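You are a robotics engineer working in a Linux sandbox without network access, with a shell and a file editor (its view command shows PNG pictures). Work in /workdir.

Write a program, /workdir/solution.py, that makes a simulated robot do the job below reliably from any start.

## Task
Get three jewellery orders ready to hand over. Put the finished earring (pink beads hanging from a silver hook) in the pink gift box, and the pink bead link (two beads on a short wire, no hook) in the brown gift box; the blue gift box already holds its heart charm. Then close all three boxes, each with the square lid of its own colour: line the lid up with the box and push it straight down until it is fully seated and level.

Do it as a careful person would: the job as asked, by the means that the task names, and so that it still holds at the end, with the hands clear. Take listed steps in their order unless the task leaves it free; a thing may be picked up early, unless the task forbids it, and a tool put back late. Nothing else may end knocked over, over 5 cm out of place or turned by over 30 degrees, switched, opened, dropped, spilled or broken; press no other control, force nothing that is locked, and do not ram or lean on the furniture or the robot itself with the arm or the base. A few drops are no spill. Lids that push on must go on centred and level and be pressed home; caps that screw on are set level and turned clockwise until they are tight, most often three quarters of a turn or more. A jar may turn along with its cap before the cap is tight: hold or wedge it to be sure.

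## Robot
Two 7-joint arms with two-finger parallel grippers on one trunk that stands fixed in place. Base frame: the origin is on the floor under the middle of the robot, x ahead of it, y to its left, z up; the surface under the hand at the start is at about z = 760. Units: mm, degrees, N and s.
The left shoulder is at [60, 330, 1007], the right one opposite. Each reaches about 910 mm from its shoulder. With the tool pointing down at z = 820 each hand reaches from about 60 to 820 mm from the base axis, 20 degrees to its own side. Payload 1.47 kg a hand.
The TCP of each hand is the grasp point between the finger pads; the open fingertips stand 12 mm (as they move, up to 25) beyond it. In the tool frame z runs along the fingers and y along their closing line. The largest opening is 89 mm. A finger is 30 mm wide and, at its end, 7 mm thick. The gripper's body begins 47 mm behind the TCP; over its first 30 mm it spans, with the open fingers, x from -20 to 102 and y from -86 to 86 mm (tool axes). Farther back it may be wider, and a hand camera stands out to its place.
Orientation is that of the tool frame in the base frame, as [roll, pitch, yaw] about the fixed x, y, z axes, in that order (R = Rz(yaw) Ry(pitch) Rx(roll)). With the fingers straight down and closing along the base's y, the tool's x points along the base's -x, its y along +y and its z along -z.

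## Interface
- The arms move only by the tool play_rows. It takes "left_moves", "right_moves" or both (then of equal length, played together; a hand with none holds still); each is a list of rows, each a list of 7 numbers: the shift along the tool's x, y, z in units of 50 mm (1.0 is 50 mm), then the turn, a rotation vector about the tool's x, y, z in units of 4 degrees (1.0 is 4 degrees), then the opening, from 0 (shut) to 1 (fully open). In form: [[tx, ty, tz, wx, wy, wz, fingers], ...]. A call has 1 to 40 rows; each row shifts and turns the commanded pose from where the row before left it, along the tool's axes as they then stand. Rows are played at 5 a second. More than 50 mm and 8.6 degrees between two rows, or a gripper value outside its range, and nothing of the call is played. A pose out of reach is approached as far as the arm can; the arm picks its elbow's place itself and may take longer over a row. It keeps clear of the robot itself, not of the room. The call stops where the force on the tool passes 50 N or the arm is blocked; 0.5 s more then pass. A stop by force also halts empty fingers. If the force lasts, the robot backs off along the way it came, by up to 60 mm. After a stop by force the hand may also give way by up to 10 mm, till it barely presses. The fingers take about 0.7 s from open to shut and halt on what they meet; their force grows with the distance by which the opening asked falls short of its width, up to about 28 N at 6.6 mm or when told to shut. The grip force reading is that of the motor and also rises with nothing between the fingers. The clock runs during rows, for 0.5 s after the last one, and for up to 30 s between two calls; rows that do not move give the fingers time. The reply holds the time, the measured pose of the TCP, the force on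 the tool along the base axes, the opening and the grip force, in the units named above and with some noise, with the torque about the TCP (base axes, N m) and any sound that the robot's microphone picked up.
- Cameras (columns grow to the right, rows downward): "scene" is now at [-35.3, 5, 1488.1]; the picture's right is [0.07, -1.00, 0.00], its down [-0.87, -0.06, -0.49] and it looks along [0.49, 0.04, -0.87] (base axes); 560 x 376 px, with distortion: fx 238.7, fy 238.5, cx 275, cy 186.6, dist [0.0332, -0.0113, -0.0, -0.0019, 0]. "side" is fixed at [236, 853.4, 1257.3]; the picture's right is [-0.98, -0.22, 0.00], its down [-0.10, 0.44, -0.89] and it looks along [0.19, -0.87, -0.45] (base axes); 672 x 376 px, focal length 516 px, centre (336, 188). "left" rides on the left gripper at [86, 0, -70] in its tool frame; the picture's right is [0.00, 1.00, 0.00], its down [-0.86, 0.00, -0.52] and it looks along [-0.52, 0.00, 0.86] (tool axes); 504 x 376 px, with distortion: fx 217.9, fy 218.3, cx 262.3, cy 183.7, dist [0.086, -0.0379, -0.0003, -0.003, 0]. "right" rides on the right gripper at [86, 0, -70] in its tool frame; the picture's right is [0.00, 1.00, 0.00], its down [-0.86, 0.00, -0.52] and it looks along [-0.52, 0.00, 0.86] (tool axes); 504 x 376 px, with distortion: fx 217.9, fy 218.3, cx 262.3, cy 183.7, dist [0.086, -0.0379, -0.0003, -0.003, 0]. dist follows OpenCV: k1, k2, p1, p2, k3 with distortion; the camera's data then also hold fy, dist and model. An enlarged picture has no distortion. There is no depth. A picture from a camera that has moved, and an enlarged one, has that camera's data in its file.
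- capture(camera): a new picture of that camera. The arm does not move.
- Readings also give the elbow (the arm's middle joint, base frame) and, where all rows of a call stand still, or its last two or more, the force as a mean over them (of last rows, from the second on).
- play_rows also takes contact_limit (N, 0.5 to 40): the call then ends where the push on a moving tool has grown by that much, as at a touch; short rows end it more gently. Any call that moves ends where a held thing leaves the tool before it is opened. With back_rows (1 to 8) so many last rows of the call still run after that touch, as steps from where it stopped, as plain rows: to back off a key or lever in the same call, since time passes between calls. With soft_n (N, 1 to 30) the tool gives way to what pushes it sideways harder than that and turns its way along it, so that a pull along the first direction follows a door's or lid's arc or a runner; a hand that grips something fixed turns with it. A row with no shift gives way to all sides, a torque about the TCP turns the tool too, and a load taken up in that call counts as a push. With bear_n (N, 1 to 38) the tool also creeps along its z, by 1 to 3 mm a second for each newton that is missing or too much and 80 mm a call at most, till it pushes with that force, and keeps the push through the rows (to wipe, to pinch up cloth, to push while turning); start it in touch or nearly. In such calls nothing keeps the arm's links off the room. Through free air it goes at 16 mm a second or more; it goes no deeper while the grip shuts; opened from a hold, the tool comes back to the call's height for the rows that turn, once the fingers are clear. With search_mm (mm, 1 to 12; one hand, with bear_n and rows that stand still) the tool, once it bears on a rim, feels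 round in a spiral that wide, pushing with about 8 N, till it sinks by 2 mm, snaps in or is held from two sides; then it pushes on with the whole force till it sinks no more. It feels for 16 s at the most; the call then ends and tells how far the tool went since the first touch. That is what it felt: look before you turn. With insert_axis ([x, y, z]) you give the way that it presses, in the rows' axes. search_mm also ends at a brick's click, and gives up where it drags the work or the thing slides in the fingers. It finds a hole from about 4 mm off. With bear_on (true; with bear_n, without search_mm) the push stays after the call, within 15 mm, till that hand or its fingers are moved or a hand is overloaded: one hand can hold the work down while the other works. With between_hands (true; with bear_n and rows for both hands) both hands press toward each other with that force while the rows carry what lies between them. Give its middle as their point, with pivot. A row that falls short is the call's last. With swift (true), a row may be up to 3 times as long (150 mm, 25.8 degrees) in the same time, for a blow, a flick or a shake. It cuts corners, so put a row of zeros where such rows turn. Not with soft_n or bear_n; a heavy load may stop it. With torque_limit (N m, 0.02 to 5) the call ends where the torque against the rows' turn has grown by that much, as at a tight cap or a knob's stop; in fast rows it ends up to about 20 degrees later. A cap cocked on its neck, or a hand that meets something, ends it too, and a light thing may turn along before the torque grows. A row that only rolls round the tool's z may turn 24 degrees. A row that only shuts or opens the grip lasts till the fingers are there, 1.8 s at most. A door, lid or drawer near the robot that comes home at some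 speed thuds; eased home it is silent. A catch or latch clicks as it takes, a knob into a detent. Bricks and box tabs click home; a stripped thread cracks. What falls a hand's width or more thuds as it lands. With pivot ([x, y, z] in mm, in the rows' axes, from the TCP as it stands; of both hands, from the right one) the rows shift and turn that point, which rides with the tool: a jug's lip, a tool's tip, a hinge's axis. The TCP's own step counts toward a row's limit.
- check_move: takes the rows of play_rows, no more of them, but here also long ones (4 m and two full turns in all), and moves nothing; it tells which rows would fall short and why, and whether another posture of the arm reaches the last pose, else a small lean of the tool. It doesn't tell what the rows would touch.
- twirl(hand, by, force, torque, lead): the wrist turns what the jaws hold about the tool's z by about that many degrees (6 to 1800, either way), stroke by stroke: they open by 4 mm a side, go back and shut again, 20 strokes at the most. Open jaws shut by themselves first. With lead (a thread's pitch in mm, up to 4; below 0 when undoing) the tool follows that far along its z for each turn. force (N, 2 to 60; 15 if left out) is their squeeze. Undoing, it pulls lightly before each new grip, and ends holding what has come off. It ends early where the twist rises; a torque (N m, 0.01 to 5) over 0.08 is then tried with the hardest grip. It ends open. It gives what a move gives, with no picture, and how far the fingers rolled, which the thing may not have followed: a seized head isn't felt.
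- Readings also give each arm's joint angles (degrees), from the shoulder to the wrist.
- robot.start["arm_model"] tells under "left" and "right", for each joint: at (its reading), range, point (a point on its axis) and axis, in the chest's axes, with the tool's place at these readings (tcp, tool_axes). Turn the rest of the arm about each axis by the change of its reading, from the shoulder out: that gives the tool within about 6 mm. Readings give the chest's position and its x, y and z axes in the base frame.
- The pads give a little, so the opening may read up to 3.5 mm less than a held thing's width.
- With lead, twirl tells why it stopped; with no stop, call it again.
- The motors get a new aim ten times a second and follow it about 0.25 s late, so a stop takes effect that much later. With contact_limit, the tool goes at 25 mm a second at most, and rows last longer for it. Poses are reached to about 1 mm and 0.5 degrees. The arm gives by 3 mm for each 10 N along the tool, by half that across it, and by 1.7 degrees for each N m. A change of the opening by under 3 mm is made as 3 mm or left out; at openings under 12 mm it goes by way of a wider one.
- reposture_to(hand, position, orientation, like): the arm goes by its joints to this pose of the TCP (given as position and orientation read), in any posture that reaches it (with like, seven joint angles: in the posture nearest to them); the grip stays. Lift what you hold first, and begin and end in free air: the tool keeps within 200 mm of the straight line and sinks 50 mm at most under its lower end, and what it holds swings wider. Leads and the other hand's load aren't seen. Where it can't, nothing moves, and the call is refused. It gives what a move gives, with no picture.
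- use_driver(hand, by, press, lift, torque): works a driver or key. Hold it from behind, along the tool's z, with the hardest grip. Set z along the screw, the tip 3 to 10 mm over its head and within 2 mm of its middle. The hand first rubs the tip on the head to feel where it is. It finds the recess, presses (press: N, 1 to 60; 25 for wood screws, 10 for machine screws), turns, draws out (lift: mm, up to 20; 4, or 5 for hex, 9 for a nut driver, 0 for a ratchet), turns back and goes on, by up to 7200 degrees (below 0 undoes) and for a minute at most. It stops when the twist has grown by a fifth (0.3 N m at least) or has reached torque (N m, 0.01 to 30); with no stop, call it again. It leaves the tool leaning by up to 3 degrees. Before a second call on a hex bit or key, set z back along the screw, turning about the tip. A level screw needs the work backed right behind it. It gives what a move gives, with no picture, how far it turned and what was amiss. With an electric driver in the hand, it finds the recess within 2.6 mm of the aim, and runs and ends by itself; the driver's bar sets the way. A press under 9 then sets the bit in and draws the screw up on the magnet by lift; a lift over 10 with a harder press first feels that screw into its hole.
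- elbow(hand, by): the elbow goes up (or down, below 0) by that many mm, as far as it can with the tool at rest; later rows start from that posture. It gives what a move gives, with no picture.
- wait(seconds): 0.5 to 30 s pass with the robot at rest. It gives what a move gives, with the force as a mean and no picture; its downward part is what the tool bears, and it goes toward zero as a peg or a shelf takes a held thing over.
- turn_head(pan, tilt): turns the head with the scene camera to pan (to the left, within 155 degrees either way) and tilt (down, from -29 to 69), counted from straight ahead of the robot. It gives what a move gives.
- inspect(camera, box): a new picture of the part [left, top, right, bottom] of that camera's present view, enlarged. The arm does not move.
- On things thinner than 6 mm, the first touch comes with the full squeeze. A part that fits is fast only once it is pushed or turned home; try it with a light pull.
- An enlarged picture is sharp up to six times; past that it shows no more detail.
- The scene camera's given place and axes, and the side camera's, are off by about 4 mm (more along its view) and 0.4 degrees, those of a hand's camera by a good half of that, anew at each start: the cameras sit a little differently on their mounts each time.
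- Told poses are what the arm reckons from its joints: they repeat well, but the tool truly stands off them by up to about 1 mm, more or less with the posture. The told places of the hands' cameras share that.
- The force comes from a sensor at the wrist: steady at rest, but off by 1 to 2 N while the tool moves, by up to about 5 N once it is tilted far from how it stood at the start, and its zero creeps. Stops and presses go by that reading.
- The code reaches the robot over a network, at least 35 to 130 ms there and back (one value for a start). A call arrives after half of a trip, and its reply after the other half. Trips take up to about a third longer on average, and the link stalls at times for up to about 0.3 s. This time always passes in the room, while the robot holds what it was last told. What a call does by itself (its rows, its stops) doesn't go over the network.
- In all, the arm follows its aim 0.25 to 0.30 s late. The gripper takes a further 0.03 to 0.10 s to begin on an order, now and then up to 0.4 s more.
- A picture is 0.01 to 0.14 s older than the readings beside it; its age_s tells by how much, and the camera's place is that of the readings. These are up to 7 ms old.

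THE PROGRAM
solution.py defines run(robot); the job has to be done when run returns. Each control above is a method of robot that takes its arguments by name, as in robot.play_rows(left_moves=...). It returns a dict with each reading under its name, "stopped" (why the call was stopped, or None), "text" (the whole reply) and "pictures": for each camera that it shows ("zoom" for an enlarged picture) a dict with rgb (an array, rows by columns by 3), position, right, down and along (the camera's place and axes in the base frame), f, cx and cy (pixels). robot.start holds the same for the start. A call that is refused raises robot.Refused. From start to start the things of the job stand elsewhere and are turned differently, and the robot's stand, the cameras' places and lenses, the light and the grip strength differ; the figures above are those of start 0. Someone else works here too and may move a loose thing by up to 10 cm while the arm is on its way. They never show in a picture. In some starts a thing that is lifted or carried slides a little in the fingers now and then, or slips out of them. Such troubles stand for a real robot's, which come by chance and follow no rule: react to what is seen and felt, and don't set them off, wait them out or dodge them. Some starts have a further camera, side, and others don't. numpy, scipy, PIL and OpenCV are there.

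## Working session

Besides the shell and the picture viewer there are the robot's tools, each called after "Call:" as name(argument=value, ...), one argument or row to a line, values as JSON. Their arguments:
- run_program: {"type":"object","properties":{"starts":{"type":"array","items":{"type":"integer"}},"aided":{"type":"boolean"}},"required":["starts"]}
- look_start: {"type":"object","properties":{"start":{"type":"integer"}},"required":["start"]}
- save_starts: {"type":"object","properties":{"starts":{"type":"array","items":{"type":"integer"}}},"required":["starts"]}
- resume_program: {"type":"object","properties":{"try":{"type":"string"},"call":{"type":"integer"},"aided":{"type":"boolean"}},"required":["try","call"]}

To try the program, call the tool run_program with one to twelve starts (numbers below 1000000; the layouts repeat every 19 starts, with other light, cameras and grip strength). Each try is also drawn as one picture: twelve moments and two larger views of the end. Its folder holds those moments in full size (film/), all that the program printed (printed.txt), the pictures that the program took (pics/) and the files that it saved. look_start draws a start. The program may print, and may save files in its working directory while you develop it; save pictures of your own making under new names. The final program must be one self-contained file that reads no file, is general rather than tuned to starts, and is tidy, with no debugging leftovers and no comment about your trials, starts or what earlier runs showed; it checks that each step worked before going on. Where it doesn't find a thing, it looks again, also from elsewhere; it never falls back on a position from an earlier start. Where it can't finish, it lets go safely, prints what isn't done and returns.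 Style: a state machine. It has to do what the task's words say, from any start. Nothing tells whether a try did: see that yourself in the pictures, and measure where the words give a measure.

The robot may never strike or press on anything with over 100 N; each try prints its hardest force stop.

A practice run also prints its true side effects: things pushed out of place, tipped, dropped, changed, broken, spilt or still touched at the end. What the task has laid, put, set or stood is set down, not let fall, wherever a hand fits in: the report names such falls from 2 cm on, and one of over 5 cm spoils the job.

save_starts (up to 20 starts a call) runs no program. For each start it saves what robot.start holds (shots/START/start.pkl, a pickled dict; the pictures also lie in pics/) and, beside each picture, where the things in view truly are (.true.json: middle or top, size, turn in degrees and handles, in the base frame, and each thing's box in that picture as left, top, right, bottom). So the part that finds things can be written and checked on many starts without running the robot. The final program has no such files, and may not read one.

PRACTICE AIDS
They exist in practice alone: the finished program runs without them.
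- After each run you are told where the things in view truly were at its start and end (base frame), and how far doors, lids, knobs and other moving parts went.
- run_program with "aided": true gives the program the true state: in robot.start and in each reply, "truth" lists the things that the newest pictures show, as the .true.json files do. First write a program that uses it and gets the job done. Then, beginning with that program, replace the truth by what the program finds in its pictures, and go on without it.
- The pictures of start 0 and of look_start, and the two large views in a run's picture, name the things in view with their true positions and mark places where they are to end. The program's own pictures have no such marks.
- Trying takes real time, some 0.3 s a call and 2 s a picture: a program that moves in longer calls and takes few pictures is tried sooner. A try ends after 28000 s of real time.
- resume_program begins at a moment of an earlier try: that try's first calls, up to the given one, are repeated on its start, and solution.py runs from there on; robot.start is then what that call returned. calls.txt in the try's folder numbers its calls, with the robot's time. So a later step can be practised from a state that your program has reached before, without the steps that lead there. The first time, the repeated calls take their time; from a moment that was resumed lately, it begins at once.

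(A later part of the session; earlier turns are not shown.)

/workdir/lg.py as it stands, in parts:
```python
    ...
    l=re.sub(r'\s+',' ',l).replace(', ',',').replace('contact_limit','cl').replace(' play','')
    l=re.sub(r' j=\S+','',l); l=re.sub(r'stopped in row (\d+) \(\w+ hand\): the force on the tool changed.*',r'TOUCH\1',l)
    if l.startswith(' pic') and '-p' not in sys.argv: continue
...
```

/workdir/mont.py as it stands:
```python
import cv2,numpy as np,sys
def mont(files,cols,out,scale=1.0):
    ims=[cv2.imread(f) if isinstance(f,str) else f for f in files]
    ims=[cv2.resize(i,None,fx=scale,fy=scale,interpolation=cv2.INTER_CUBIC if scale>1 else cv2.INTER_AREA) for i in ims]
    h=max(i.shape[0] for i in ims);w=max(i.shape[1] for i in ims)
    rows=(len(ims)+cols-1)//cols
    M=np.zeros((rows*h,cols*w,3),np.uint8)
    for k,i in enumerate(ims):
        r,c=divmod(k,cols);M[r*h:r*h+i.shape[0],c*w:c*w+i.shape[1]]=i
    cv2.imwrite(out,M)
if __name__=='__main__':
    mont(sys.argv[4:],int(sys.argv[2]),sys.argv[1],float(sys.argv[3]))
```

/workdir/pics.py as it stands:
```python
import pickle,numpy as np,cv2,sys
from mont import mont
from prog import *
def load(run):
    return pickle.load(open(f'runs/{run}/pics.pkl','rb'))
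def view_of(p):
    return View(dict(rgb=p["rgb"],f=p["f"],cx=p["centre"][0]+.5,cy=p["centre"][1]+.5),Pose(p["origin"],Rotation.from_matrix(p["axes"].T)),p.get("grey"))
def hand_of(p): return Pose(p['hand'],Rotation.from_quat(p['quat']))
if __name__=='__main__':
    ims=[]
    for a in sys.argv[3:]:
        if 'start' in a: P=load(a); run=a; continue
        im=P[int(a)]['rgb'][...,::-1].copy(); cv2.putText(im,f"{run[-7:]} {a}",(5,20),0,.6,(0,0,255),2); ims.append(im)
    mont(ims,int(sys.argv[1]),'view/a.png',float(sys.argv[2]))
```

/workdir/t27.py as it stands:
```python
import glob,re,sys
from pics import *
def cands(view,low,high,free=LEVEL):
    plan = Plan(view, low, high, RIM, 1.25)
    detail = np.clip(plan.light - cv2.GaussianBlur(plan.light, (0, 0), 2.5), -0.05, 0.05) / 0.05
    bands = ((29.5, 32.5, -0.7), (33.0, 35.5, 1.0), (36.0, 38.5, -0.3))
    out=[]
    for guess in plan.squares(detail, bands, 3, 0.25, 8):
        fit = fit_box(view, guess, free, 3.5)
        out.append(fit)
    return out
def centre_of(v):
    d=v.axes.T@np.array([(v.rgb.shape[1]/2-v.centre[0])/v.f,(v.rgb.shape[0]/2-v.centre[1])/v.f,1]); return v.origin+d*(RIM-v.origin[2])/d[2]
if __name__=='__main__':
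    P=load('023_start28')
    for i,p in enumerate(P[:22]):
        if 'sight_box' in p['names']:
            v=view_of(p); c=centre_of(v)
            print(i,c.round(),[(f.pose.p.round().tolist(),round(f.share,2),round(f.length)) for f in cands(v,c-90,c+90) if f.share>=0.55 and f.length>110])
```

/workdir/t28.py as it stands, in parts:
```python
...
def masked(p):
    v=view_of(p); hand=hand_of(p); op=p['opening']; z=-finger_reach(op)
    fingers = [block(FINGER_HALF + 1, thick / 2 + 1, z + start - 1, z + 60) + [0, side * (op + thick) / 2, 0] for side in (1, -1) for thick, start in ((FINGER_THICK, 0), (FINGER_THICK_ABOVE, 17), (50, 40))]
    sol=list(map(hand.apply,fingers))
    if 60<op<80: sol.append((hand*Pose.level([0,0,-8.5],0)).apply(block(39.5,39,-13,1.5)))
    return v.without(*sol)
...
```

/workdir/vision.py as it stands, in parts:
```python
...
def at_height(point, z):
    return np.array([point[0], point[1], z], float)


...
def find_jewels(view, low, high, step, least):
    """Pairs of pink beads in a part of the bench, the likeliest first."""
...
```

Call:
run_program(
  starts=[0,3,11,7,6,12,14,18],
)

```text
start 0: the program ran to its end; ended at 208 s after 158 calls; force stops 0; side effects: none; picture: runs/026_start0/film.png
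truly, at the start (base frame, mm): gift box middle [344.0, -22.0, 773.0], turned -69.0 degrees; gift box middle [488.0, -68.0, 773.0], turned 152.0 degrees; gift box lid middle [429.0, -323.0, 766.0], turned 111.0 degrees; gift box lid middle [345.0, -160.0, 766.0], turned 160.0 degrees; gift box lid middle [360.0, 162.0, 766.0], turned 70.0 degrees; gift box middle [480.0, 160.0, 773.0], turned -90.0 degrees; heart charm middle [489.0, 160.0, 762.0], turned -90.0 degrees; bead drop middle [529.0, -296.0, 763.0], turned to -60.6 degrees (shut -125.0, open 125.0); sorting dish middle [650.0, -150.0, 772.0], turned -90.0 degrees; round-nose pliers handle middle [582.0, -5.0, 766.0], turned to -0.0 degrees (shut 0.0, open 15.0); round-nose pliers middle [607.0, -2.0, 766.0], turned -90.0 degrees; steel bangle middle [700.0, -235.0, 762.0], turned -90.0 degrees; brass bangle middle [670.0, -320.0, 762.0], turned -90.0 degrees; sponge middle [630.0, -430.0, 776.0]; sorting dish middle [630.0, 430.0, 772.0], turned -90.0 degrees
truly, at the end (base frame, mm): bead link middle [478.0, 175.0, 765.0], turned 166.0 degrees; gift box middle [344.0, -22.0, 773.0], turned -69.0 degrees; gift box middle [500.0, -76.0, 773.0], turned 151.0 degrees; gift box lid middle [429.0, -323.0, 766.0], turned 111.0 degrees; gift box lid middle [345.0, -160.0, 766.0], turned 160.0 degrees; gift box lid middle [360.0, 162.0, 766.0], turned 70.0 degrees; gift box middle [480.0, 159.0, 773.0], turned -90.0 degrees; kitchen scale tare button middle [574.0, 665.0, 779.0], slid to -0.0 (shut 0.0, open 2.0); sponge middle [630.0, -430.0, 776.0]; sorting dish middle [630.0, 430.0, 772.0], turned -90.0 degrees; water jug middle [680.0, -575.0, 832.0], turned -70.0 degrees
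truly, parts that move: bead drop turns from -125 (shut) to 125 (open) degrees: -60.6 at the start, -120.6 to 125 on the way, 117.3 at the end; round-nose pliers handle turns from 0 (shut) to 15 (open) degrees: -0 at the start, -0 to -0 on the way, -0 at the end; kitchen scale tare button slides from 0 (shut) to 2 (open) mm: -0 at the start, -0 to -0 on the way, -0 at the end; cleaner time key slides from 0 (shut) to 2 (open) mm: -0 at the start, -0 to -0 on the way, -0 at the end; flat-nose pliers handle turns from 0 (shut) to 24 (open) degrees: -0 at the start, -0 to -0 on the way, -0 at the end
Not done: the link is not in its box.

start 3: the program ran to its end; ended at 100 s after 63 calls; force stops 0; side effects: none; picture: runs/026_start3/film.png
truly, at the start (base frame, mm): gift box middle [449.0, -136.0, 773.0], turned 149.0 degrees; gift box middle [475.0, 103.0, 773.0], turned -79.0 degrees; gift box lid middle [583.0, -110.0, 766.0], turned 144.0 degrees; gift box lid middle [448.0, -347.0, 766.0], turned -82.0 degrees; gift box lid middle [601.0, 492.0, 766.0], turned -147.0 degrees; gift box middle [580.0, 160.0, 773.0], turned -90.0 degrees; heart charm middle [589.0, 160.0, 762.0], turned -90.0 degrees
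truly, at the end (base frame, mm): bead link middle [452.0, -154.0, 765.0], turned 90.0 degrees; gift box middle [449.0, -136.0, 773.0], turned 149.0 degrees; gift box middle [475.0, 103.0, 773.0], turned -79.0 degrees; gift box lid middle [583.0, -110.0, 766.0], turned 144.0 degrees; gift box lid middle [448.0, -347.0, 766.0], turned -82.0 degrees; gift box lid middle [601.0, 492.0, 766.0], turned -147.0 degrees; gift box middle [580.0, 160.0, 773.0], turned -90.0 degrees
truly, parts that move: bead drop turns from -125 (shut) to 125 (open) degrees: -60.6 at the start, -124.6 to -60.6 on the way, -124.6 at the end; round-nose pliers handle turns from 0 (shut) to 15 (open) degrees: -0 at the start, -0 to -0 on the way, -0 at the end; cleaner time key slides from 0 (shut) to 2 (open) mm: -0 at the start, -0 to -0 on the way, -0 at the end; top drawer unit drawer slides from 0 (shut) to 455 (open) mm: 0 at the start, 0 to 0 on the way, 0 at the end; flat-nose pliers handle turns from 0 (shut) to 24 (open) degrees: -0 at the start, -0 to -0 on the way, -0 at the end
Both pieces are packed and all three boxes are closed.

start 11: the program ran to its end; ended at 349 s after 232 calls; force stops 0; side effects: none; picture: runs/026_start11/film.png
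truly, at the start (base frame, mm): gift box middle [356.0, -111.0, 773.0], turned 22.0 degrees; gift box middle [473.0, -60.0, 773.0], turned -84.0 degrees; gift box lid middle [480.0, -372.0, 766.0], turned -113.0 degrees; gift box lid middle [347.0, -237.0, 766.0], turned 131.0 degrees; gift box lid middle [575.0, 484.0, 766.0], turned -17.0 degrees; gift box middle [480.0, 110.0, 773.0], turned -90.0 degrees; kitchen scale tare button middle [574.0, 615.0, 779.0], slid to -0.0 (shut 0.0, open 2.0); kitchen scale middle [660.0, 670.0, 769.0], turned -90.0 degrees; sorting dish middle [710.0, 470.0, 772.0], turned -90.0 degrees; sorting dish middle [630.0, 380.0, 772.0], turned -90.0 degrees; teardrop pendant mould middle [800.0, 580.0, 764.0], turned -90.0 degrees; sorting dish middle [650.0, -200.0, 772.0], turned -90.0 degrees; round-nose pliers handle middle [582.0, -55.0, 766.0], turned to -0.0 degrees (shut 0.0, open 15.0); round-nose pliers middle [607.0, -52.0, 766.0], turned -90.0 degrees
truly, at the end (base frame, mm): bead link middle [356.0, -110.0, 765.0], turned 110.0 degrees; gift box middle [356.0, -111.0, 773.0], turned 22.0 degrees; gift box middle [473.0, -60.0, 773.0], turned -84.0 degrees; gift box lid middle [480.0, -372.0, 766.0], turned -113.0 degrees; gift box lid middle [347.0, -237.0, 766.0], turned 131.0 degrees; gift box lid middle [575.0, 484.0, 766.0], turned -17.0 degrees; gift box middle [480.0, 110.0, 773.0], turned -90.0 degrees; kitchen scale tare button middle [574.0, 615.0, 779.0], slid to -0.0 (shut 0.0, open 2.0); sponge middle [630.0, -480.0, 776.0]
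truly, parts that move: kitchen scale tare button slides from 0 (shut) to 2 (open) mm: -0 at the start, -0 to -0 on the way, -0 at the end; round-nose pliers handle turns from 0 (shut) to 15 (open) degrees: -0 at the start, -0 to -0 on the way, -0 at the end; flat-nose pliers handle turns from 0 (shut) to 24 (open) degrees: -0 at the start, -0 to -0 on the way, -0 at the end; bead drop turns from -125 (shut) to 125 (open) degrees: -60.6 at the start, -122.7 to -60.6 on the way, -106.6 at the end; hook eye turns from 0 (shut) to 70 (open) degrees: -0 at the start, -0 to -0 on the way, -0 at the end; pin end turns from 0 (shut) to 85 (open) degrees: 0 at the start, 0 to 0 on the way, 0 at the end; pin end turns from 0 (shut) to 85 (open) degrees: 0 at the start, 0 to 0 on the way, 0 at the end; cleaner time key slides from 0 (shut) to 2 (open) mm: -0 at the start, -0 to -0 on the way, -0 at the end
Not done: the earring is not in its box.

start 7: the program ran to its end; ended at 170 s after 116 calls; force stops 0; side effects: none; picture: runs/026_start7/film.png
truly, at the start (base frame, mm): bead link middle [591.0, -3.0, 763.0], turned 20.0 degrees; gift box middle [433.0, -281.0, 773.0], turned 170.0 degrees; gift box middle [578.0, -257.0, 773.0], turned -131.0 degrees; gift box lid middle [504.0, -387.0, 766.0], turned 135.0 degrees; gift box lid middle [540.0, -138.0, 766.0], turned -66.0 degrees; gift box lid middle [560.0, 251.0, 766.0], turned 34.0 degrees; gift box middle [530.0, 110.0, 773.0], turned -90.0 degrees; heart charm middle [539.0, 110.0, 762.0], turned -90.0 degrees; round-nose pliers handle middle [632.0, -55.0, 766.0], turned to -0.0 degrees (shut 0.0, open 15.0); round-nose pliers middle [657.0, -52.0, 766.0], turned -90.0 degrees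; sorting dish middle [700.0, -200.0, 772.0], turned -90.0 degrees; flat-nose pliers handle middle [834.0, 25.0, 764.0], turned to -0.0 degrees (shut 0.0, open 24.0); flat-nose pliers middle [839.0, -14.0, 765.0], turned -90.0 degrees
truly, at the end (base frame, mm): bead link middle [432.0, -277.0, 765.0], turned 168.0 degrees; gift box middle [433.0, -278.0, 773.0], turned 170.0 degrees; gift box middle [578.0, -257.0, 773.0], turned -131.0 degrees; gift box lid middle [504.0, -387.0, 766.0], turned 135.0 degrees; gift box lid middle [540.0, -138.0, 766.0], turned -66.0 degrees; gift box lid middle [560.0, 251.0, 766.0], turned 34.0 degrees; gift box middle [530.0, 110.0, 773.0], turned -90.0 degrees
truly, parts that move: round-nose pliers handle turns from 0 (shut) to 15 (open) degrees: -0 at the start, -0 to -0 on the way, -0 at the end; flat-nose pliers handle turns from 0 (shut) to 24 (open) degrees: -0 at the start, -0 to -0 on the way, -0 at the end; kitchen scale tare button slides from 0 (shut) to 2 (open) mm: -0 at the start, -0 to -0 on the way, -0 at the end; bead drop turns from -125 (shut) to 125 (open) degrees: -43.9 at the start, -119.6 to -43.6 on the way, -119.6 at the end; cleaner time key slides from 0 (shut) to 2 (open) mm: -0 at the start, -0 to -0 on the way, -0 at the end; cleaner lid turns from 0 (shut) to 100 (open) degrees: -0 at the start, -0 to -0 on the way, -0 at the end; top drawer unit drawer slides from 0 (shut) to 455 (open) mm: 0 at the start, 0 to 0 on the way, 0 at the end
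Both pieces are packed and all three boxes are closed.

start 6: the program ran to its end; ended at 170 s after 98 calls; force stops 0; side effects: none; picture: runs/026_start6/film.png
truly, at the start (base frame, mm): gift box middle [374.0, 157.0, 773.0], turned 135.0 degrees; gift box middle [676.0, 6.0, 773.0], turned -82.0 degrees; gift box lid middle [512.0, -77.0, 766.0], turned -122.0 degrees; gift box lid middle [341.0, -187.0, 766.0], turned 71.0 degrees; gift box lid middle [510.0, 314.0, 766.0], turned -26.0 degrees; gift box middle [480.0, 110.0, 773.0], turned -90.0 degrees; heart charm middle [489.0, 110.0, 762.0], turned -90.0 degrees; round-nose pliers handle middle [582.0, -55.0, 766.0], turned to -0.0 degrees (shut 0.0, open 15.0); round-nose pliers middle [607.0, -52.0, 766.0], turned -90.0 degrees; sorting dish middle [650.0, -200.0, 772.0], turned -90.0 degrees; bead drop middle [468.0, -404.0, 763.0], turned to -60.6 degrees (shut -125.0, open 125.0); steel bangle middle [700.0, -285.0, 762.0], turned -90.0 degrees; brass bangle middle [670.0, -370.0, 762.0], turned -90.0 degrees; sorting dish middle [630.0, 380.0, 772.0], turned -90.0 degrees; sponge middle [630.0, -480.0, 776.0]
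truly, at the end (base frame, mm): bead link middle [372.0, 155.0, 764.0], turned 152.0 degrees; gift box middle [374.0, 157.0, 773.0], turned 135.0 degrees; gift box middle [675.0, 7.0, 773.0], turned -82.0 degrees; gift box lid middle [512.0, -77.0, 766.0], turned -122.0 degrees; gift box lid middle [341.0, -187.0, 766.0], turned 71.0 degrees; gift box lid middle [510.0, 314.0, 766.0], turned -26.0 degrees; gift box middle [480.0, 110.0, 773.0], turned -90.0 degrees; kitchen scale tare button middle [574.0, 615.0, 779.0], slid to -0.0 (shut 0.0, open 2.0); sponge middle [630.0, -480.0, 776.0]
truly, parts that move: round-nose pliers handle turns from 0 (shut) to 15 (open) degrees: -0 at the start, -0 to -0 on the way, -0 at the end; bead drop turns from -125 (shut) to 125 (open) degrees: -60.6 at the start, -60.6 to 12.6 on the way, -20.8 at the end; kitchen scale tare button slides from 0 (shut) to 2 (open) mm: -0 at the start, -0 to -0 on the way, -0 at the end; cleaner time key slides from 0 (shut) to 2 (open) mm: -0 at the start, -0 to -0 on the way, -0 at the end; flat-nose pliers handle turns from 0 (shut) to 24 (open) degrees: -0 at the start, -0 to -0 on the way, -0 at the end; hook eye turns from 0 (shut) to 70 (open) degrees: -0 at the start, -0 to -0 on the way, -0 at the end; hook eye turns from 0 (shut) to 70 (open) degrees: -0 at the start, -0 to -0 on the way, -0 at the end; hook eye turns from 0 (shut) to 70 (open) degrees: -0 at the start, -0 to -0 on the way, -0 at the end
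Both pieces are packed and all three boxes are closed.

start 12: the program ran to its end; ended at 245 s after 171 calls; force stops 0; side effects: none; picture: runs/026_start12/film.png
truly, at the start (base frame, mm): gift box middle [452.0, 15.0, 773.0], turned 161.0 degrees; gift box middle [623.0, 34.0, 773.0], turned 118.0 degrees; gift box lid middle [684.0, -315.0, 766.0], turned -121.0 degrees; gift box lid middle [487.0, -287.0, 766.0], turned -166.0 degrees; gift box lid middle [542.0, 495.0, 766.0], turned -19.0 degrees; gift box middle [580.0, 160.0, 773.0], turned -90.0 degrees; heart charm middle [589.0, 160.0, 762.0], turned -90.0 degrees; round-nose pliers handle middle [682.0, -5.0, 766.0], turned to -0.0 degrees (shut 0.0, open 15.0)
truly, at the end (base frame, mm): bead link middle [604.0, 152.0, 764.0], turned 2.0 degrees; gift box middle [437.0, -19.0, 773.0], turned -169.0 degrees; gift box middle [623.0, 34.0, 773.0], turned 118.0 degrees; gift box lid middle [684.0, -315.0, 766.0], turned -121.0 degrees; gift box lid middle [487.0, -287.0, 766.0], turned -166.0 degrees; gift box lid middle [542.0, 495.0, 766.0], turned -19.0 degrees; gift box middle [573.0, 156.0, 773.0], turned -87.0 degrees
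truly, parts that move: round-nose pliers handle turns from 0 (shut) to 15 (open) degrees: -0 at the start, -0 to -0 on the way, -0 at the end; flat-nose pliers handle turns from 0 (shut) to 24 (open) degrees: -0 at the start, -0 to -0 on the way, -0 at the end; bead drop turns from -125 (shut) to 125 (open) degrees: -60.6 at the start, -60.6 to -12.5 on the way, -37.7 at the end
Not done: the link is not in its box.

start 14: the program ran to its end; ended at 410 s after 286 calls; force stops 0; side effects: none; picture: runs/026_start14/film.png
truly, at the start (base frame, mm): gift box middle [418.0, -70.0, 773.0], turned 109.0 degrees; gift box middle [376.0, 97.0, 773.0], turned 22.0 degrees; gift box lid middle [552.0, -292.0, 766.0], turned 107.0 degrees; gift box lid middle [530.0, -147.0, 766.0], turned -163.0 degrees; gift box lid middle [434.0, 456.0, 766.0], turned -85.0 degrees; gift box middle [480.0, 110.0, 773.0], turned -90.0 degrees; bead drop middle [369.0, -336.0, 763.0], turned to -60.6 degrees (shut -125.0, open 125.0); round-nose pliers handle middle [582.0, -55.0, 766.0], turned to -0.0 degrees (shut 0.0, open 15.0); round-nose pliers middle [607.0, -52.0, 766.0], turned -90.0 degrees; sorting dish middle [650.0, -200.0, 772.0], turned -90.0 degrees; heart charm middle [489.0, 110.0, 762.0], turned -90.0 degrees; steel bangle middle [700.0, -285.0, 762.0], turned -90.0 degrees; brass bangle middle [670.0, -370.0, 762.0], turned -90.0 degrees
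truly, at the end (base frame, mm): bead link middle [435.0, -90.0, 765.0], turned -78.0 degrees; gift box middle [430.0, -61.0, 777.0], turned 101.0 degrees; bead earring middle [407.0, -46.0, 774.0], turned -55.0 degrees; gift box middle [377.0, 97.0, 773.0], turned 22.0 degrees; gift box lid middle [552.0, -292.0, 766.0], turned 107.0 degrees; gift box lid middle [530.0, -147.0, 766.0], turned -163.0 degrees; gift box lid middle [434.0, 456.0, 766.0], turned -85.0 degrees; gift box middle [480.0, 110.0, 773.0], turned -90.0 degrees; kitchen scale tare button middle [574.0, 615.0, 779.0], slid to -0.0 (shut 0.0, open 2.0); sponge middle [630.0, -480.0, 776.0]
truly, parts that move: bead drop turns from -125 (shut) to 125 (open) degrees: -60.6 at the start, -127.5 to -17.1 on the way, -125 at the end; round-nose pliers handle turns from 0 (shut) to 15 (open) degrees: -0 at the start, -0 to -0 on the way, -0 at the end; kitchen scale tare button slides from 0 (shut) to 2 (open) mm: -0 at the start, -0 to -0 on the way, -0 at the end; flat-nose pliers handle turns from 0 (shut) to 24 (open) degrees: -0 at the start, -0 to -0 on the way, -0 at the end; pin end turns from 0 (shut) to 85 (open) degrees: 65 at the start, 65 to 65 on the way, 65 at the end; pin end turns from 0 (shut) to 85 (open) degrees: 40 at the start, 40 to 40 on the way, 40 at the end; pin end turns from 0 (shut) to 85 (open) degrees: -75 at the start, -75 to -75 on the way, -75 at the end; pin end turns from 0 (shut) to 85 (open) degrees: 0 at the start, 0 to 0 on the way, 0 at the end
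Not done: the earring is not in its box.
Not done: the link is not in its box.

start 18: the program ran to its end; ended at 199 s after 139 calls; force stops 0; side effects: none; picture: runs/026_start18/film.png
truly, at the start (base frame, mm): gift box middle [380.0, 30.0, 773.0], turned 17.0 degrees; gift box middle [514.0, -72.0, 773.0], turned 26.0 degrees; gift box lid middle [340.0, -74.0, 766.0], turned 7.0 degrees; gift box lid middle [522.0, -343.0, 766.0], turned 162.0 degrees; gift box lid middle [492.0, 309.0, 766.0], turned 16.0 degrees; gift box middle [480.0, 60.0, 773.0], turned -90.0 degrees; heart charm middle [489.0, 60.0, 762.0], turned -90.0 degrees; bead drop middle [408.0, -332.0, 763.0], turned to -60.6 degrees (shut -125.0, open 125.0); round-nose pliers handle middle [582.0, -105.0, 766.0], turned to -0.0 degrees (shut 0.0, open 15.0); sorting dish middle [650.0, -250.0, 772.0], turned -90.0 degrees; round-nose pliers middle [607.0, -102.0, 766.0], turned -90.0 degrees; steel bangle middle [700.0, -335.0, 762.0], turned -90.0 degrees
truly, at the end (base frame, mm): bead link middle [460.0, 14.0, 763.0], turned -142.0 degrees; gift box middle [380.0, 30.0, 773.0], turned 17.0 degrees; gift box middle [514.0, -72.0, 773.0], turned 26.0 degrees; gift box lid middle [340.0, -74.0, 766.0], turned 7.0 degrees; gift box lid middle [522.0, -343.0, 766.0], turned 162.0 degrees; gift box lid middle [492.0, 309.0, 766.0], turned 16.0 degrees; gift box middle [481.0, 63.0, 773.0], turned -91.0 degrees; kitchen scale tare button middle [574.0, 565.0, 779.0], slid to -0.0 (shut 0.0, open 2.0); sponge middle [630.0, -530.0, 776.0]
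truly, parts that move: bead drop turns from -125 (shut) to 125 (open) degrees: -60.6 at the start, -70.2 to 17.3 on the way, 17.3 at the end; round-nose pliers handle turns from 0 (shut) to 15 (open) degrees: -0 at the start, -0 to -0 on the way, -0 at the end; kitchen scale tare button slides from 0 (shut) to 2 (open) mm: -0 at the start, -0 to -0 on the way, -0 at the end; flat-nose pliers handle turns from 0 (shut) to 24 (open) degrees: -0 at the start, -0 to -0 on the way, -0 at the end
Not done: the link is not in its box.
```

```bash
cd /workdir && for s in 0 12 18; do echo "--- $s"; grep -n "INJECT\|setback\|CRASH\|jewels\|grasp\|== find_d\|== search\|== check\|== put" runs/026_start$s/log.txt | cut -c1-170 | awk '/INJECT link/{p=1} p' | head -24; done
```

```text
--- 0
104:!! INJECT link mid (477.20 191.40 821.20 | 0.10 0.10 73.20)
105:!! setback *
112:== find_dropped ['link']
116:    jewels [([475.1, 176.9], 76, 0.78, 0)]
121:    jewels [([477.6, 178.9], 75, 0.82, 0)]
122:    grasp [6. 0. 0.] turn 0 opening 18.0
126:!! setback the fingers did not get down to the beads
140:    jewels [([477.0, 178.5], 75, 0.78, 0)]
145:    jewels [([477.5, 178.5], 76, 0.82, 0)]
146:    grasp [5.  3.9 0. ] turn 20 opening 18.0
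150:!! setback the fingers did not get down to the beads
164:    jewels [([477.0, 178.0], 75, 0.79, 0)]
169:    jewels [([477.5, 178.5], 76, 0.82, 0)]
170:    grasp [1.9 0.7 0. ] turn 20 opening 18.0
174:!! setback the fingers did not get down to the beads
188:    jewels [([477.5, 178.0], 75, 0.8, 0)]
193:    jewels [([477.5, 178.0], 75, 0.82, 0)]
194:    grasp [9.4 3.4 0. ] turn 20 opening 18.0
198:!! setback the fingers did not get down to the beads
212:    jewels [([477.5, 177.5], 76, 0.8, 0)]
217:    jewels [([478.0, 177.5], 76, 0.82, 0)]
218:    grasp [ 7.4 -4.3  0. ] turn -10 opening 18.0
222:!! setback the fingers did not get down to the beads
--- 12
77:!! INJECT link mid (603.90 158.00 820.30 | -0.00 -0.40 132.90)
78:!! setback *
85:== find_dropped ['link']
89:    jewels []
92:    jewels [([604.8, 155.1], 110, 0.76, 1930)]
97:    jewels [([604.8, 156.6], 108, 0.71, 2)]
98:    grasp [13.7  2.9  0. ] turn 10 opening 13.0
102:!! setback the fingers did not get down to the beads
116:    jewels [([607.0, 158.0], -70, 0.77, 175)]
121:    jewels [([606.5, 158.0], -78, 0.66, 0)]
122:    grasp [-8.2 -5.9  0. ] turn 30 opening 18.0
126:!! setback the fingers did not get down to the beads
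140:    jewels [([607.5, 158.0], -70, 0.76, 266)]
145:    jewels [([607.0, 159.0], -77, 0.67, 0)]
146:    grasp [-13.7  -2.9   0. ] turn 10 opening 13.0
150:!! setback the fingers did not get down to the beads
164:    jewels [([608.0, 158.0], -72, 0.74, 54)]
169:    jewels [([607.0, 158.0], -79, 0.68, 22)]
170:    grasp [0.5 2.9 0. ] turn -10 opening 18.0
178:== put_jewel ['link']
196:!! setback the fingers did not get down into the box
213:    jewels [([607.0, 157.0], -88, 0.84, 377)]
218:    jewels [([606.0, 157.5], 93, 0.83, 642)]
219:    grasp [4. 0. 0.] turn 0 opening 18.0
--- 18
97:!! INJECT link mid (466.10 20.20 820.10 | 0.00 -0.20 12.20)
98:!! setback *
105:== find_dropped ['link']
109:    jewels [([459.7, 12.7], 128, 0.7, 240)]
114:    jewels [([461.2, 10.2], 152, 0.24, 249)]
117:    jewels [([460.7, 12.7], 128, 0.73, 316)]
118:    grasp [-7.9  1.4  0. ] turn -10 opening 18.0
122:!! setback the fingers did not get down to the beads
138:    jewels [([460.0, 14.0], 128, 0.63, 35)]
143:    jewels [([459.5, 14.0], 128, 0.63, 24)]
144:    grasp [-6.9  4.6  0. ] turn -20 opening 18.0
148:!! setback the fingers did not get down to the beads
162:    jewels [([459.5, 14.0], 128, 0.67, 42)]
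167:    jewels [([459.5, 14.0], 128, 0.66, 2)]
168:    grasp [-3.   2.9  0. ] turn -30 opening 18.0
172:!! setback the fingers did not get down to the beads
186:    jewels [([460.0, 13.5], -52, 0.69, 0)]
191:    jewels [([459.5, 14.5], -52, 0.69, 0)]
192:    grasp [6. 0. 0.] turn 0 opening 13.0
196:!! setback the fingers did not get down to the beads
```

```bash
cd /workdir && for s in 11 14; do echo "--- $s"; grep -n "INJECT\|setback\|CRASH\|jewels\|grasp\|== find_d\|== search\|== check\|== put" runs/026_start$s/log.txt | cut -c1-170 | awk '/INJECT/{p=1} p' | head -34; done
```

```text
--- 11
31:!! INJECT earring mid (546.60 -117.70 842.80 | -0.10 0.20 -31.40)
32:!! setback *
39:== find_dropped ['earring']
43:    jewels [([558.5, -97.7], 103, 0.5, 1084)]
48:    jewels [([557.0, -99.2], 104, 0.53, 1054)]
49:    grasp [11.6  7.9  0. ] turn 30 opening 18.0
53:!! setback the fingers did not get down to the beads
69:    jewels [([728.5, 124.5], 31, 0.74, 0)]
78:    jewels [([558.0, -95.5], 100, 0.53, 1226)]
83:    jewels [([558.0, -95.5], 100, 0.54, 1110)]
84:    grasp [11.6  7.9  0. ] turn 30 opening 18.0
88:!! setback the fingers did not get down to the beads
102:    jewels [([559.5, -96.5], 94, 0.54, 1166)]
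107:    jewels [([559.0, -97.0], 94, 0.6, 1096), ([509.5, -86.0], 90, 0.4, 19)]
108:    grasp [-11.6   7.9   0. ] turn -30 opening 18.0
112:!! setback the fingers did not get down to the beads
126:    jewels [([560.0, -96.0], 92, 0.55, 1178), ([509.0, -87.0], 90, 0.33, 124)]
134:    jewels [([740.0, 297.0], -18, 0.46, 0), ([722.0, 281.0], -29, 0.35, 0), ([744.5, 281.5], 24, 0.27, 0), ([751.0, 309.5], 22, 0.25, 0)]
139:    jewels [([740.0, 297.0], -20, 0.46, 0), ([721.5, 280.5], -27, 0.35, 0), ([746.0, 264.5], 25, 0.33, 0), ([712.5, 267.0], 22, 0.26, 0)]
144:    jewels [([740.5, 297.0], -17, 0.44, 0), ([722.0, 281.0], -28, 0.33, 0), ([745.0, 281.5], 36, 0.26, 0), ([713.0, 267.5], 62, 0.25, 0)]
146:== search ['earring']
174:    jewels [([842.0, 365.0], -83, 0.41, 4381)]
179:    jewels [([842.0, 365.0], -86, 0.34, 4521)]
180:    grasp [-14.   -1.4  -0.6] turn 0 opening 13.0
184:!! setback the fingers did not get down to the beads
195:== search ['earring']
217:!! setback a thing is nowhere to be seen
228:    jewels [([728.5, 124.5], 31, 0.73, 0)]
233:    jewels [([729.0, 125.0], 31, 0.76, 0)]
234:    grasp [0. 0. 0.] turn 0 opening 18.0
242:== put_jewel ['link']
247:!! INJECT link mid (528.70 -12.80 819.40 | 0.10 -0.10 25.30)
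248:!! setback *
255:== find_dropped ['link']
--- 14
33:!! INJECT earring mid (395.10 -53.60 841.80 | -0.30 -0.00 -33.40)
34:!! setback *
41:== find_dropped ['earring']
45:    jewels []
48:    jewels [([387.0, -64.2], -78, 0.81, 1032)]
53:    jewels [([387.0, -66.7], -78, 0.67, 60)]
54:    grasp [0. 0. 0.] turn 0 opening 18.0
58:!! setback the fingers did not get down to the beads
74:    jewels [([574.5, 223.0], 9, 0.76, 0)]
80:    jewels [([847.5, 333.5], -72, 0.37, 0), ([870.0, 326.5], -39, 0.3, 3625), ([870.0, 307.5], 160, 0.2, 117)]
85:    jewels [([739.5, 297.5], -18, 0.45, 0), ([721.0, 280.5], -26, 0.3, 0), ([746.0, 264.5], 13, 0.23, 0), ([712.0, 267.0], -59, 0.2, 0)]
90:    jewels [([739.5, 297.5], -17, 0.45, 0), ([721.5, 281.0], -26, 0.29, 0), ([746.0, 265.0], 15, 0.25, 0), ([750.5, 309.5], -40, 0.21, 0)]
95:    jewels [([740.0, 297.0], -18, 0.45, 0), ([722.0, 281.0], -29, 0.34, 0), ([744.5, 281.5], 32, 0.26, 0), ([751.0, 310.0], 30, 0.25, 0)]
97:== search ['earring']
104:    jewels [([386.2, -62.7], -75, 0.87, 591)]
109:    jewels [([386.2, -63.2], -75, 0.88, 649)]
110:    grasp [11.6  7.9  0. ] turn 30 opening 18.0
114:!! setback the fingers did not get down to the beads
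125:== search ['earring']
133:    jewels [([386.2, -62.7], -75, 0.87, 541)]
138:    jewels [([386.7, -62.7], -76, 0.88, 652)]
139:    grasp [8.2 5.9 0. ] turn 30 opening 18.0
143:!! setback the fingers did not get down to the beads
154:== search ['earring']
161:    jewels [([386.7, -63.2], -75, 0.87, 416)]
166:    jewels [([386.2, -63.2], -75, 0.88, 654)]
167:    grasp [8. 0. 0.] turn 0 opening 18.0
175:== put_jewel ['earring']
196:!! setback the fingers did not get down into the box
210:== search ['earring']
217:    jewels [([388.1, -48.5], -52, 0.59, 133)]
222:    jewels [([389.1, -47.5], -65, 0.65, 34)]
223:    grasp [9.9 6.9 0. ] turn 30 opening 18.0
227:!! setback the fingers did not get down to the beads
```

```bash
cd /workdir && for a in "0 126" "12 102" "12 196" "18 122" "11 53" "14 58" "14 196"; do set -- $a; echo "-- $a"; sed -n "$(($2-6)),$(($2-1))p" runs/026_start$1/log.txt | grep "pic \|play" | tail -3 | sed 's/ j=[^ ]*//; s/ T=\[[^]]*\]//; s/stopped in row/ROW/' | cut -c1-150; done
```

```text
-- 0 126
    117.7 play l n=2  pos=[475.6, 176.3, 826.0] rpy=[0.1, -0.1, 76.2] F=[0.1, 0.0, 0.1] op=17.7/0.1 
    118.5 play l n=1  pos=[478.3, 184.9, 825.3] rpy=[0.1, -0.1, 74.8] F=[0.0, -0.6, 0.3] op=17.7/0.0 
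    120.0 play l n=7 {'contact_limit': 3.0} pos=[480.0, 184.8, 810.9] rpy=[0.1, 0.0, 74.9] F=[0.4, -0.4, 0.4] op=17.7/0.1 ROW 5 (left hand): the force
-- 12 102
     98.3 play l n=2  pos=[604.9, 155.0, 825.3] rpy=[-0.2, 0.1, 110.4] F=[-0.2, 0.1, 0.0] op=12.2/0.0 
     99.1 play l n=1  pos=[597.9, 168.0, 824.5] rpy=[0.1, 0.0, 117.7] F=[-0.2, 0.1, -0.3] op=12.2/0.1 
    100.7 play l n=7 {'contact_limit': 3.0} pos=[597.9, 169.2, 810.6] rpy=[0.1, 0.0, 117.8] F=[-0.7, 0.1, 0.7] op=12.2/0.1 ROW 5 (left hand): the forc
-- 12 196
    pic 21 ['look', 'sight_box', '_sight_box']
    183.4 play l n=3  pos=[439.3, -18.9, 821.4] rpy=[0.0, 0.3, 11.0] F=[-0.2, 0.4, -0.2] op=7.2/24.8 
    184.8 play l n=8 {'contact_limit': 3.0} pos=[440.0, -19.1, 814.0] rpy=[-0.1, 0.3, 11.0] F=[0.2, -0.3, 0.9] op=7.2/24.6 ROW 4 (left hand): the forc
-- 18 122
    119.7 play r n=2  pos=[501.0, -38.4, 824.9] rpy=[-0.2, 0.0, -51.6] F=[0.0, 0.2, 0.4] op=17.5/0.0 
    120.9 play r n=2  pos=[464.1, 5.5, 825.7] rpy=[-0.1, 0.1, -62.1] F=[0.0, 0.0, 0.2] op=17.5/0.1 
    122.6 play r n=7 {'contact_limit': 3.0} pos=[464.2, 5.9, 809.4] rpy=[-0.1, 0.0, -62.1] F=[-0.2, 0.0, 1.1] op=17.5/0.0 ROW 6 (right hand): the forc
-- 11 53
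     53.4 play r n=2  pos=[558.3, -97.9, 824.9] rpy=[-0.1, 0.1, -76.9] F=[-0.1, -0.1, -0.1] op=18.1/0.0 
     55.1 play r n=5  pos=[546.3, -89.9, 825.1] rpy=[-0.2, -0.2, -45.8] F=[-0.2, -0.9, -0.5] op=18.1/0.0 
     57.4 play r n=7 {'contact_limit': 3.0} pos=[546.5, -88.8, 797.1] rpy=[0.2, 0.1, -45.5] F=[-0.3, -0.6, 1.0] op=18.1/0.1 ROW 7 (right hand): the fo
-- 14 58
     57.2 play r n=2  pos=[387.0, -65.0, 825.3] rpy=[-0.3, 0.0, -77.6] F=[-0.2, 0.1, 0.0] op=17.6/0.0 
     58.0 play r n=1  pos=[387.2, -67.2, 825.4] rpy=[0.2, -0.1, -78.1] F=[-0.3, 0.2, -0.1] op=17.6/0.0 
     59.5 play r n=7 {'contact_limit': 3.0} pos=[387.7, -66.3, 810.5] rpy=[-0.2, 0.0, -78.1] F=[-1.1, -0.3, 2.5] op=17.6/0.2 ROW 5 (right hand): the f
-- 14 196
    pic 27 ['look', 'sight_box', '_sight_box']
    179.5 play l n=9  pos=[364.5, 93.8, 843.0] rpy=[-0.1, 0.0, 22.4] F=[0.2, 0.1, -0.3] op=7.2/27.6 
    181.7 play l n=13 {'contact_limit': 3.0} pos=[364.9, 92.3, 817.8] rpy=[-0.1, 0.0, 22.3] F=[0.0, -0.1, -0.1] op=7.2/27.8 ROW 8 (left hand): the for
```

```bash
cd /workdir && g(){ sed -n "1,$2p" runs/026_start$1/log.txt | grep "  pic " | tail -1 | awk '{print $2}'; }; python3 pics.py 3 0.85 026_start0 $(g 0 126) 026_start12 $(g 12 102) $(g 12 196) 026_start18 $(g 18 122) 026_start11 $(g 11 53) 026_start14 $(g 14 58)
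```

```text
(no output)
```

View /workdir/view/a.png

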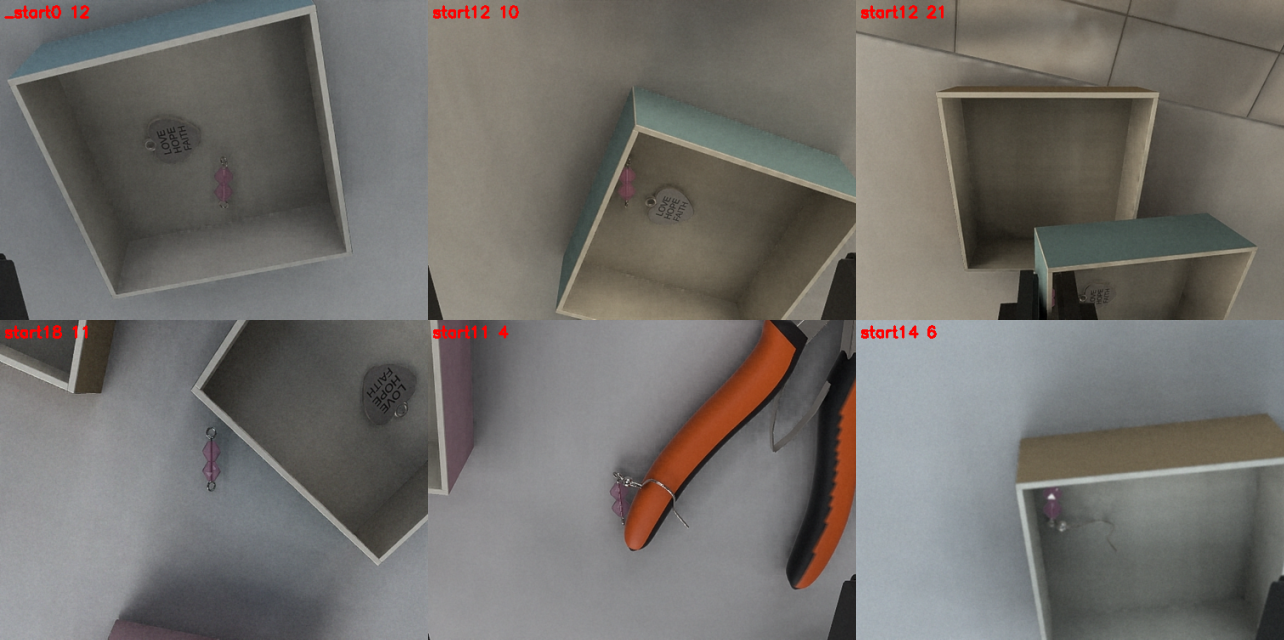

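```bash
cd /workdir && cat > t36.py <<'E'
from t28 import *
import vision as m
def job(f):
    P=pickle.load(open(f,'rb')); out=[]
    for i,p in enumerate(P):
        nm=p['names']
        if 'calibrate' in nm or not ('nearest_jewel' in nm or 'sight_jewel' in nm): continue
        v=masked(p); h=hand_of(p); c=at_height(h.p,763)
        js=m.find_jewels(v,c-58,c+58,0.5,0.15)
        if js and js[0].score<0.62: out.append((f.split('/')[1],i,c[:2].round().tolist(),[(round(j.score,2),len(j.wire)) for j in js[:3]]))
    return out
if __name__=='__main__':
    with Pool(2) as pool: R=sum(pool.map(job,sorted(glob.glob('runs/02[23456]_start*/pics.pkl'))),[])
    for r in R: print(*r)
E
timeout 500 python3 t36.py | awk '{k=$3$4; if (c[k]++<2) print}' | cut -c1-120
```

```text
022_start7 2 [750.0, -357.0] [(0.42, 1699)]
022_start7 3 [742.0, -354.0] [(0.45, 1836)]
023_start26 2 [752.0, -358.0] [(0.48, 1774)]
023_start26 3 [742.0, -357.0] [(0.47, 1850)]
023_start32 9 [743.0, 298.0] [(0.45, 0), (0.3, 0), (0.29, 0)]
023_start32 10 [846.0, 343.0] [(0.47, 4263), (0.3, 5003), (0.21, 4455)]
023_start32 11 [714.0, 268.0] [(0.47, 0), (0.36, 0), (0.3, 0)]
023_start32 18 [846.0, 344.0] [(0.49, 4256), (0.3, 5036), (0.25, 4415)]
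023_start32 19 [742.0, 298.0] [(0.46, 0), (0.32, 0), (0.28, 0)]
023_start32 20 [715.0, 270.0] [(0.45, 0), (0.35, 0), (0.3, 0)]
023_start45 2 [728.0, -352.0] [(0.48, 1706)]
023_start45 3 [743.0, -355.0] [(0.46, 1785)]
024_start34 2 [662.0, -122.0] [(0.6, 313)]
024_start53 2 [661.0, -123.0] [(0.62, 335)]
025_start0 11 [752.0, 349.0] [(0.46, 0), (0.33, 0), (0.29, 0)]
025_start0 12 [723.0, 319.0] [(0.46, 0), (0.35, 0), (0.3, 0)]
025_start0 13 [758.0, 318.0] [(0.44, 0), (0.34, 0), (0.25, 0)]
025_start0 14 [859.0, 399.0] [(0.42, 4457), (0.27, 5127), (0.2, 4204)]
025_start11 11 [858.0, 339.0] [(0.43, 4307), (0.3, 5067), (0.22, 5715)]
025_start11 12 [751.0, 293.0] [(0.45, 0), (0.31, 0), (0.29, 0)]
025_start11 13 [726.0, 278.0] [(0.46, 0), (0.34, 0), (0.27, 0)]
025_start11 14 [757.0, 260.0] [(0.45, 0), (0.45, 0), (0.34, 0)]
025_start11 21 [562.0, -31.0] [(0.58, 257), (0.45, 319)]
025_start3 5 [846.0, 331.0] [(0.41, 0), (0.25, 0), (0.23, 0)]
025_start3 6 [817.0, 301.0] [(0.46, 0), (0.34, 0), (0.32, 0)]
025_start3 7 [854.0, 299.0] [(0.43, 0), (0.28, 0), (0.26, 0)]
025_start3 14 [439.0, 122.0] [(0.44, 411)]
026_start11 3 [547.0, -118.0] [(0.5, 1089)]
026_start11 4 [558.0, -98.0] [(0.53, 1046)]
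026_start11 7 [566.0, -103.0] [(0.53, 1222)]
026_start11 8 [557.0, -95.0] [(0.54, 1122)]
026_start11 9 [569.0, -105.0] [(0.54, 1165), (0.25, 77)]
026_start11 10 [560.0, -97.0] [(0.59, 1052)]
026_start11 11 [569.0, -103.0] [(0.55, 1179), (0.32, 115)]
026_start11 12 [726.0, 278.0] [(0.46, 0), (0.35, 0), (0.27, 0)]
026_start11 13 [761.0, 306.0] [(0.46, 0), (0.34, 0), (0.33, 0)]
026_start11 14 [757.0, 260.0] [(0.44, 0), (0.33, 0), (0.32, 0)]
026_start11 24 [840.0, 341.0] [(0.42, 4344), (0.4, 3211), (0.15, 4211)]
026_start11 25 [842.0, 364.0] [(0.35, 4516), (0.21, 2936), (0.16, 3593)]
026_start14 9 [867.0, 329.0] [(0.38, 0), (0.3, 3637), (0.2, 127)]
026_start14 10 [733.0, 295.0] [(0.44, 0), (0.3, 0), (0.23, 0)]
026_start14 11 [715.0, 280.0] [(0.45, 0), (0.29, 0), (0.25, 0)]
026_start14 12 [740.0, 262.0] [(0.46, 0), (0.34, 0), (0.27, 0)]
026_start14 29 [398.0, -63.0] [(0.59, 143)]
026_start14 46 [371.0, -105.0] [(0.17, 113)]
026_start14 49 [372.0, -104.0] [(0.28, 31)]
026_start18 10 [459.0, 14.0] [(0.25, 241)]
026_start18 11 [501.0, -38.0] [(0.6, 310)]
026_start6 3 [724.0, 17.0] [(0.28, 393)]
026_start7 2 [750.0, -355.0] [(0.42, 1479)]
026_start7 3 [741.0, -357.0] [(0.42, 1872)]
```

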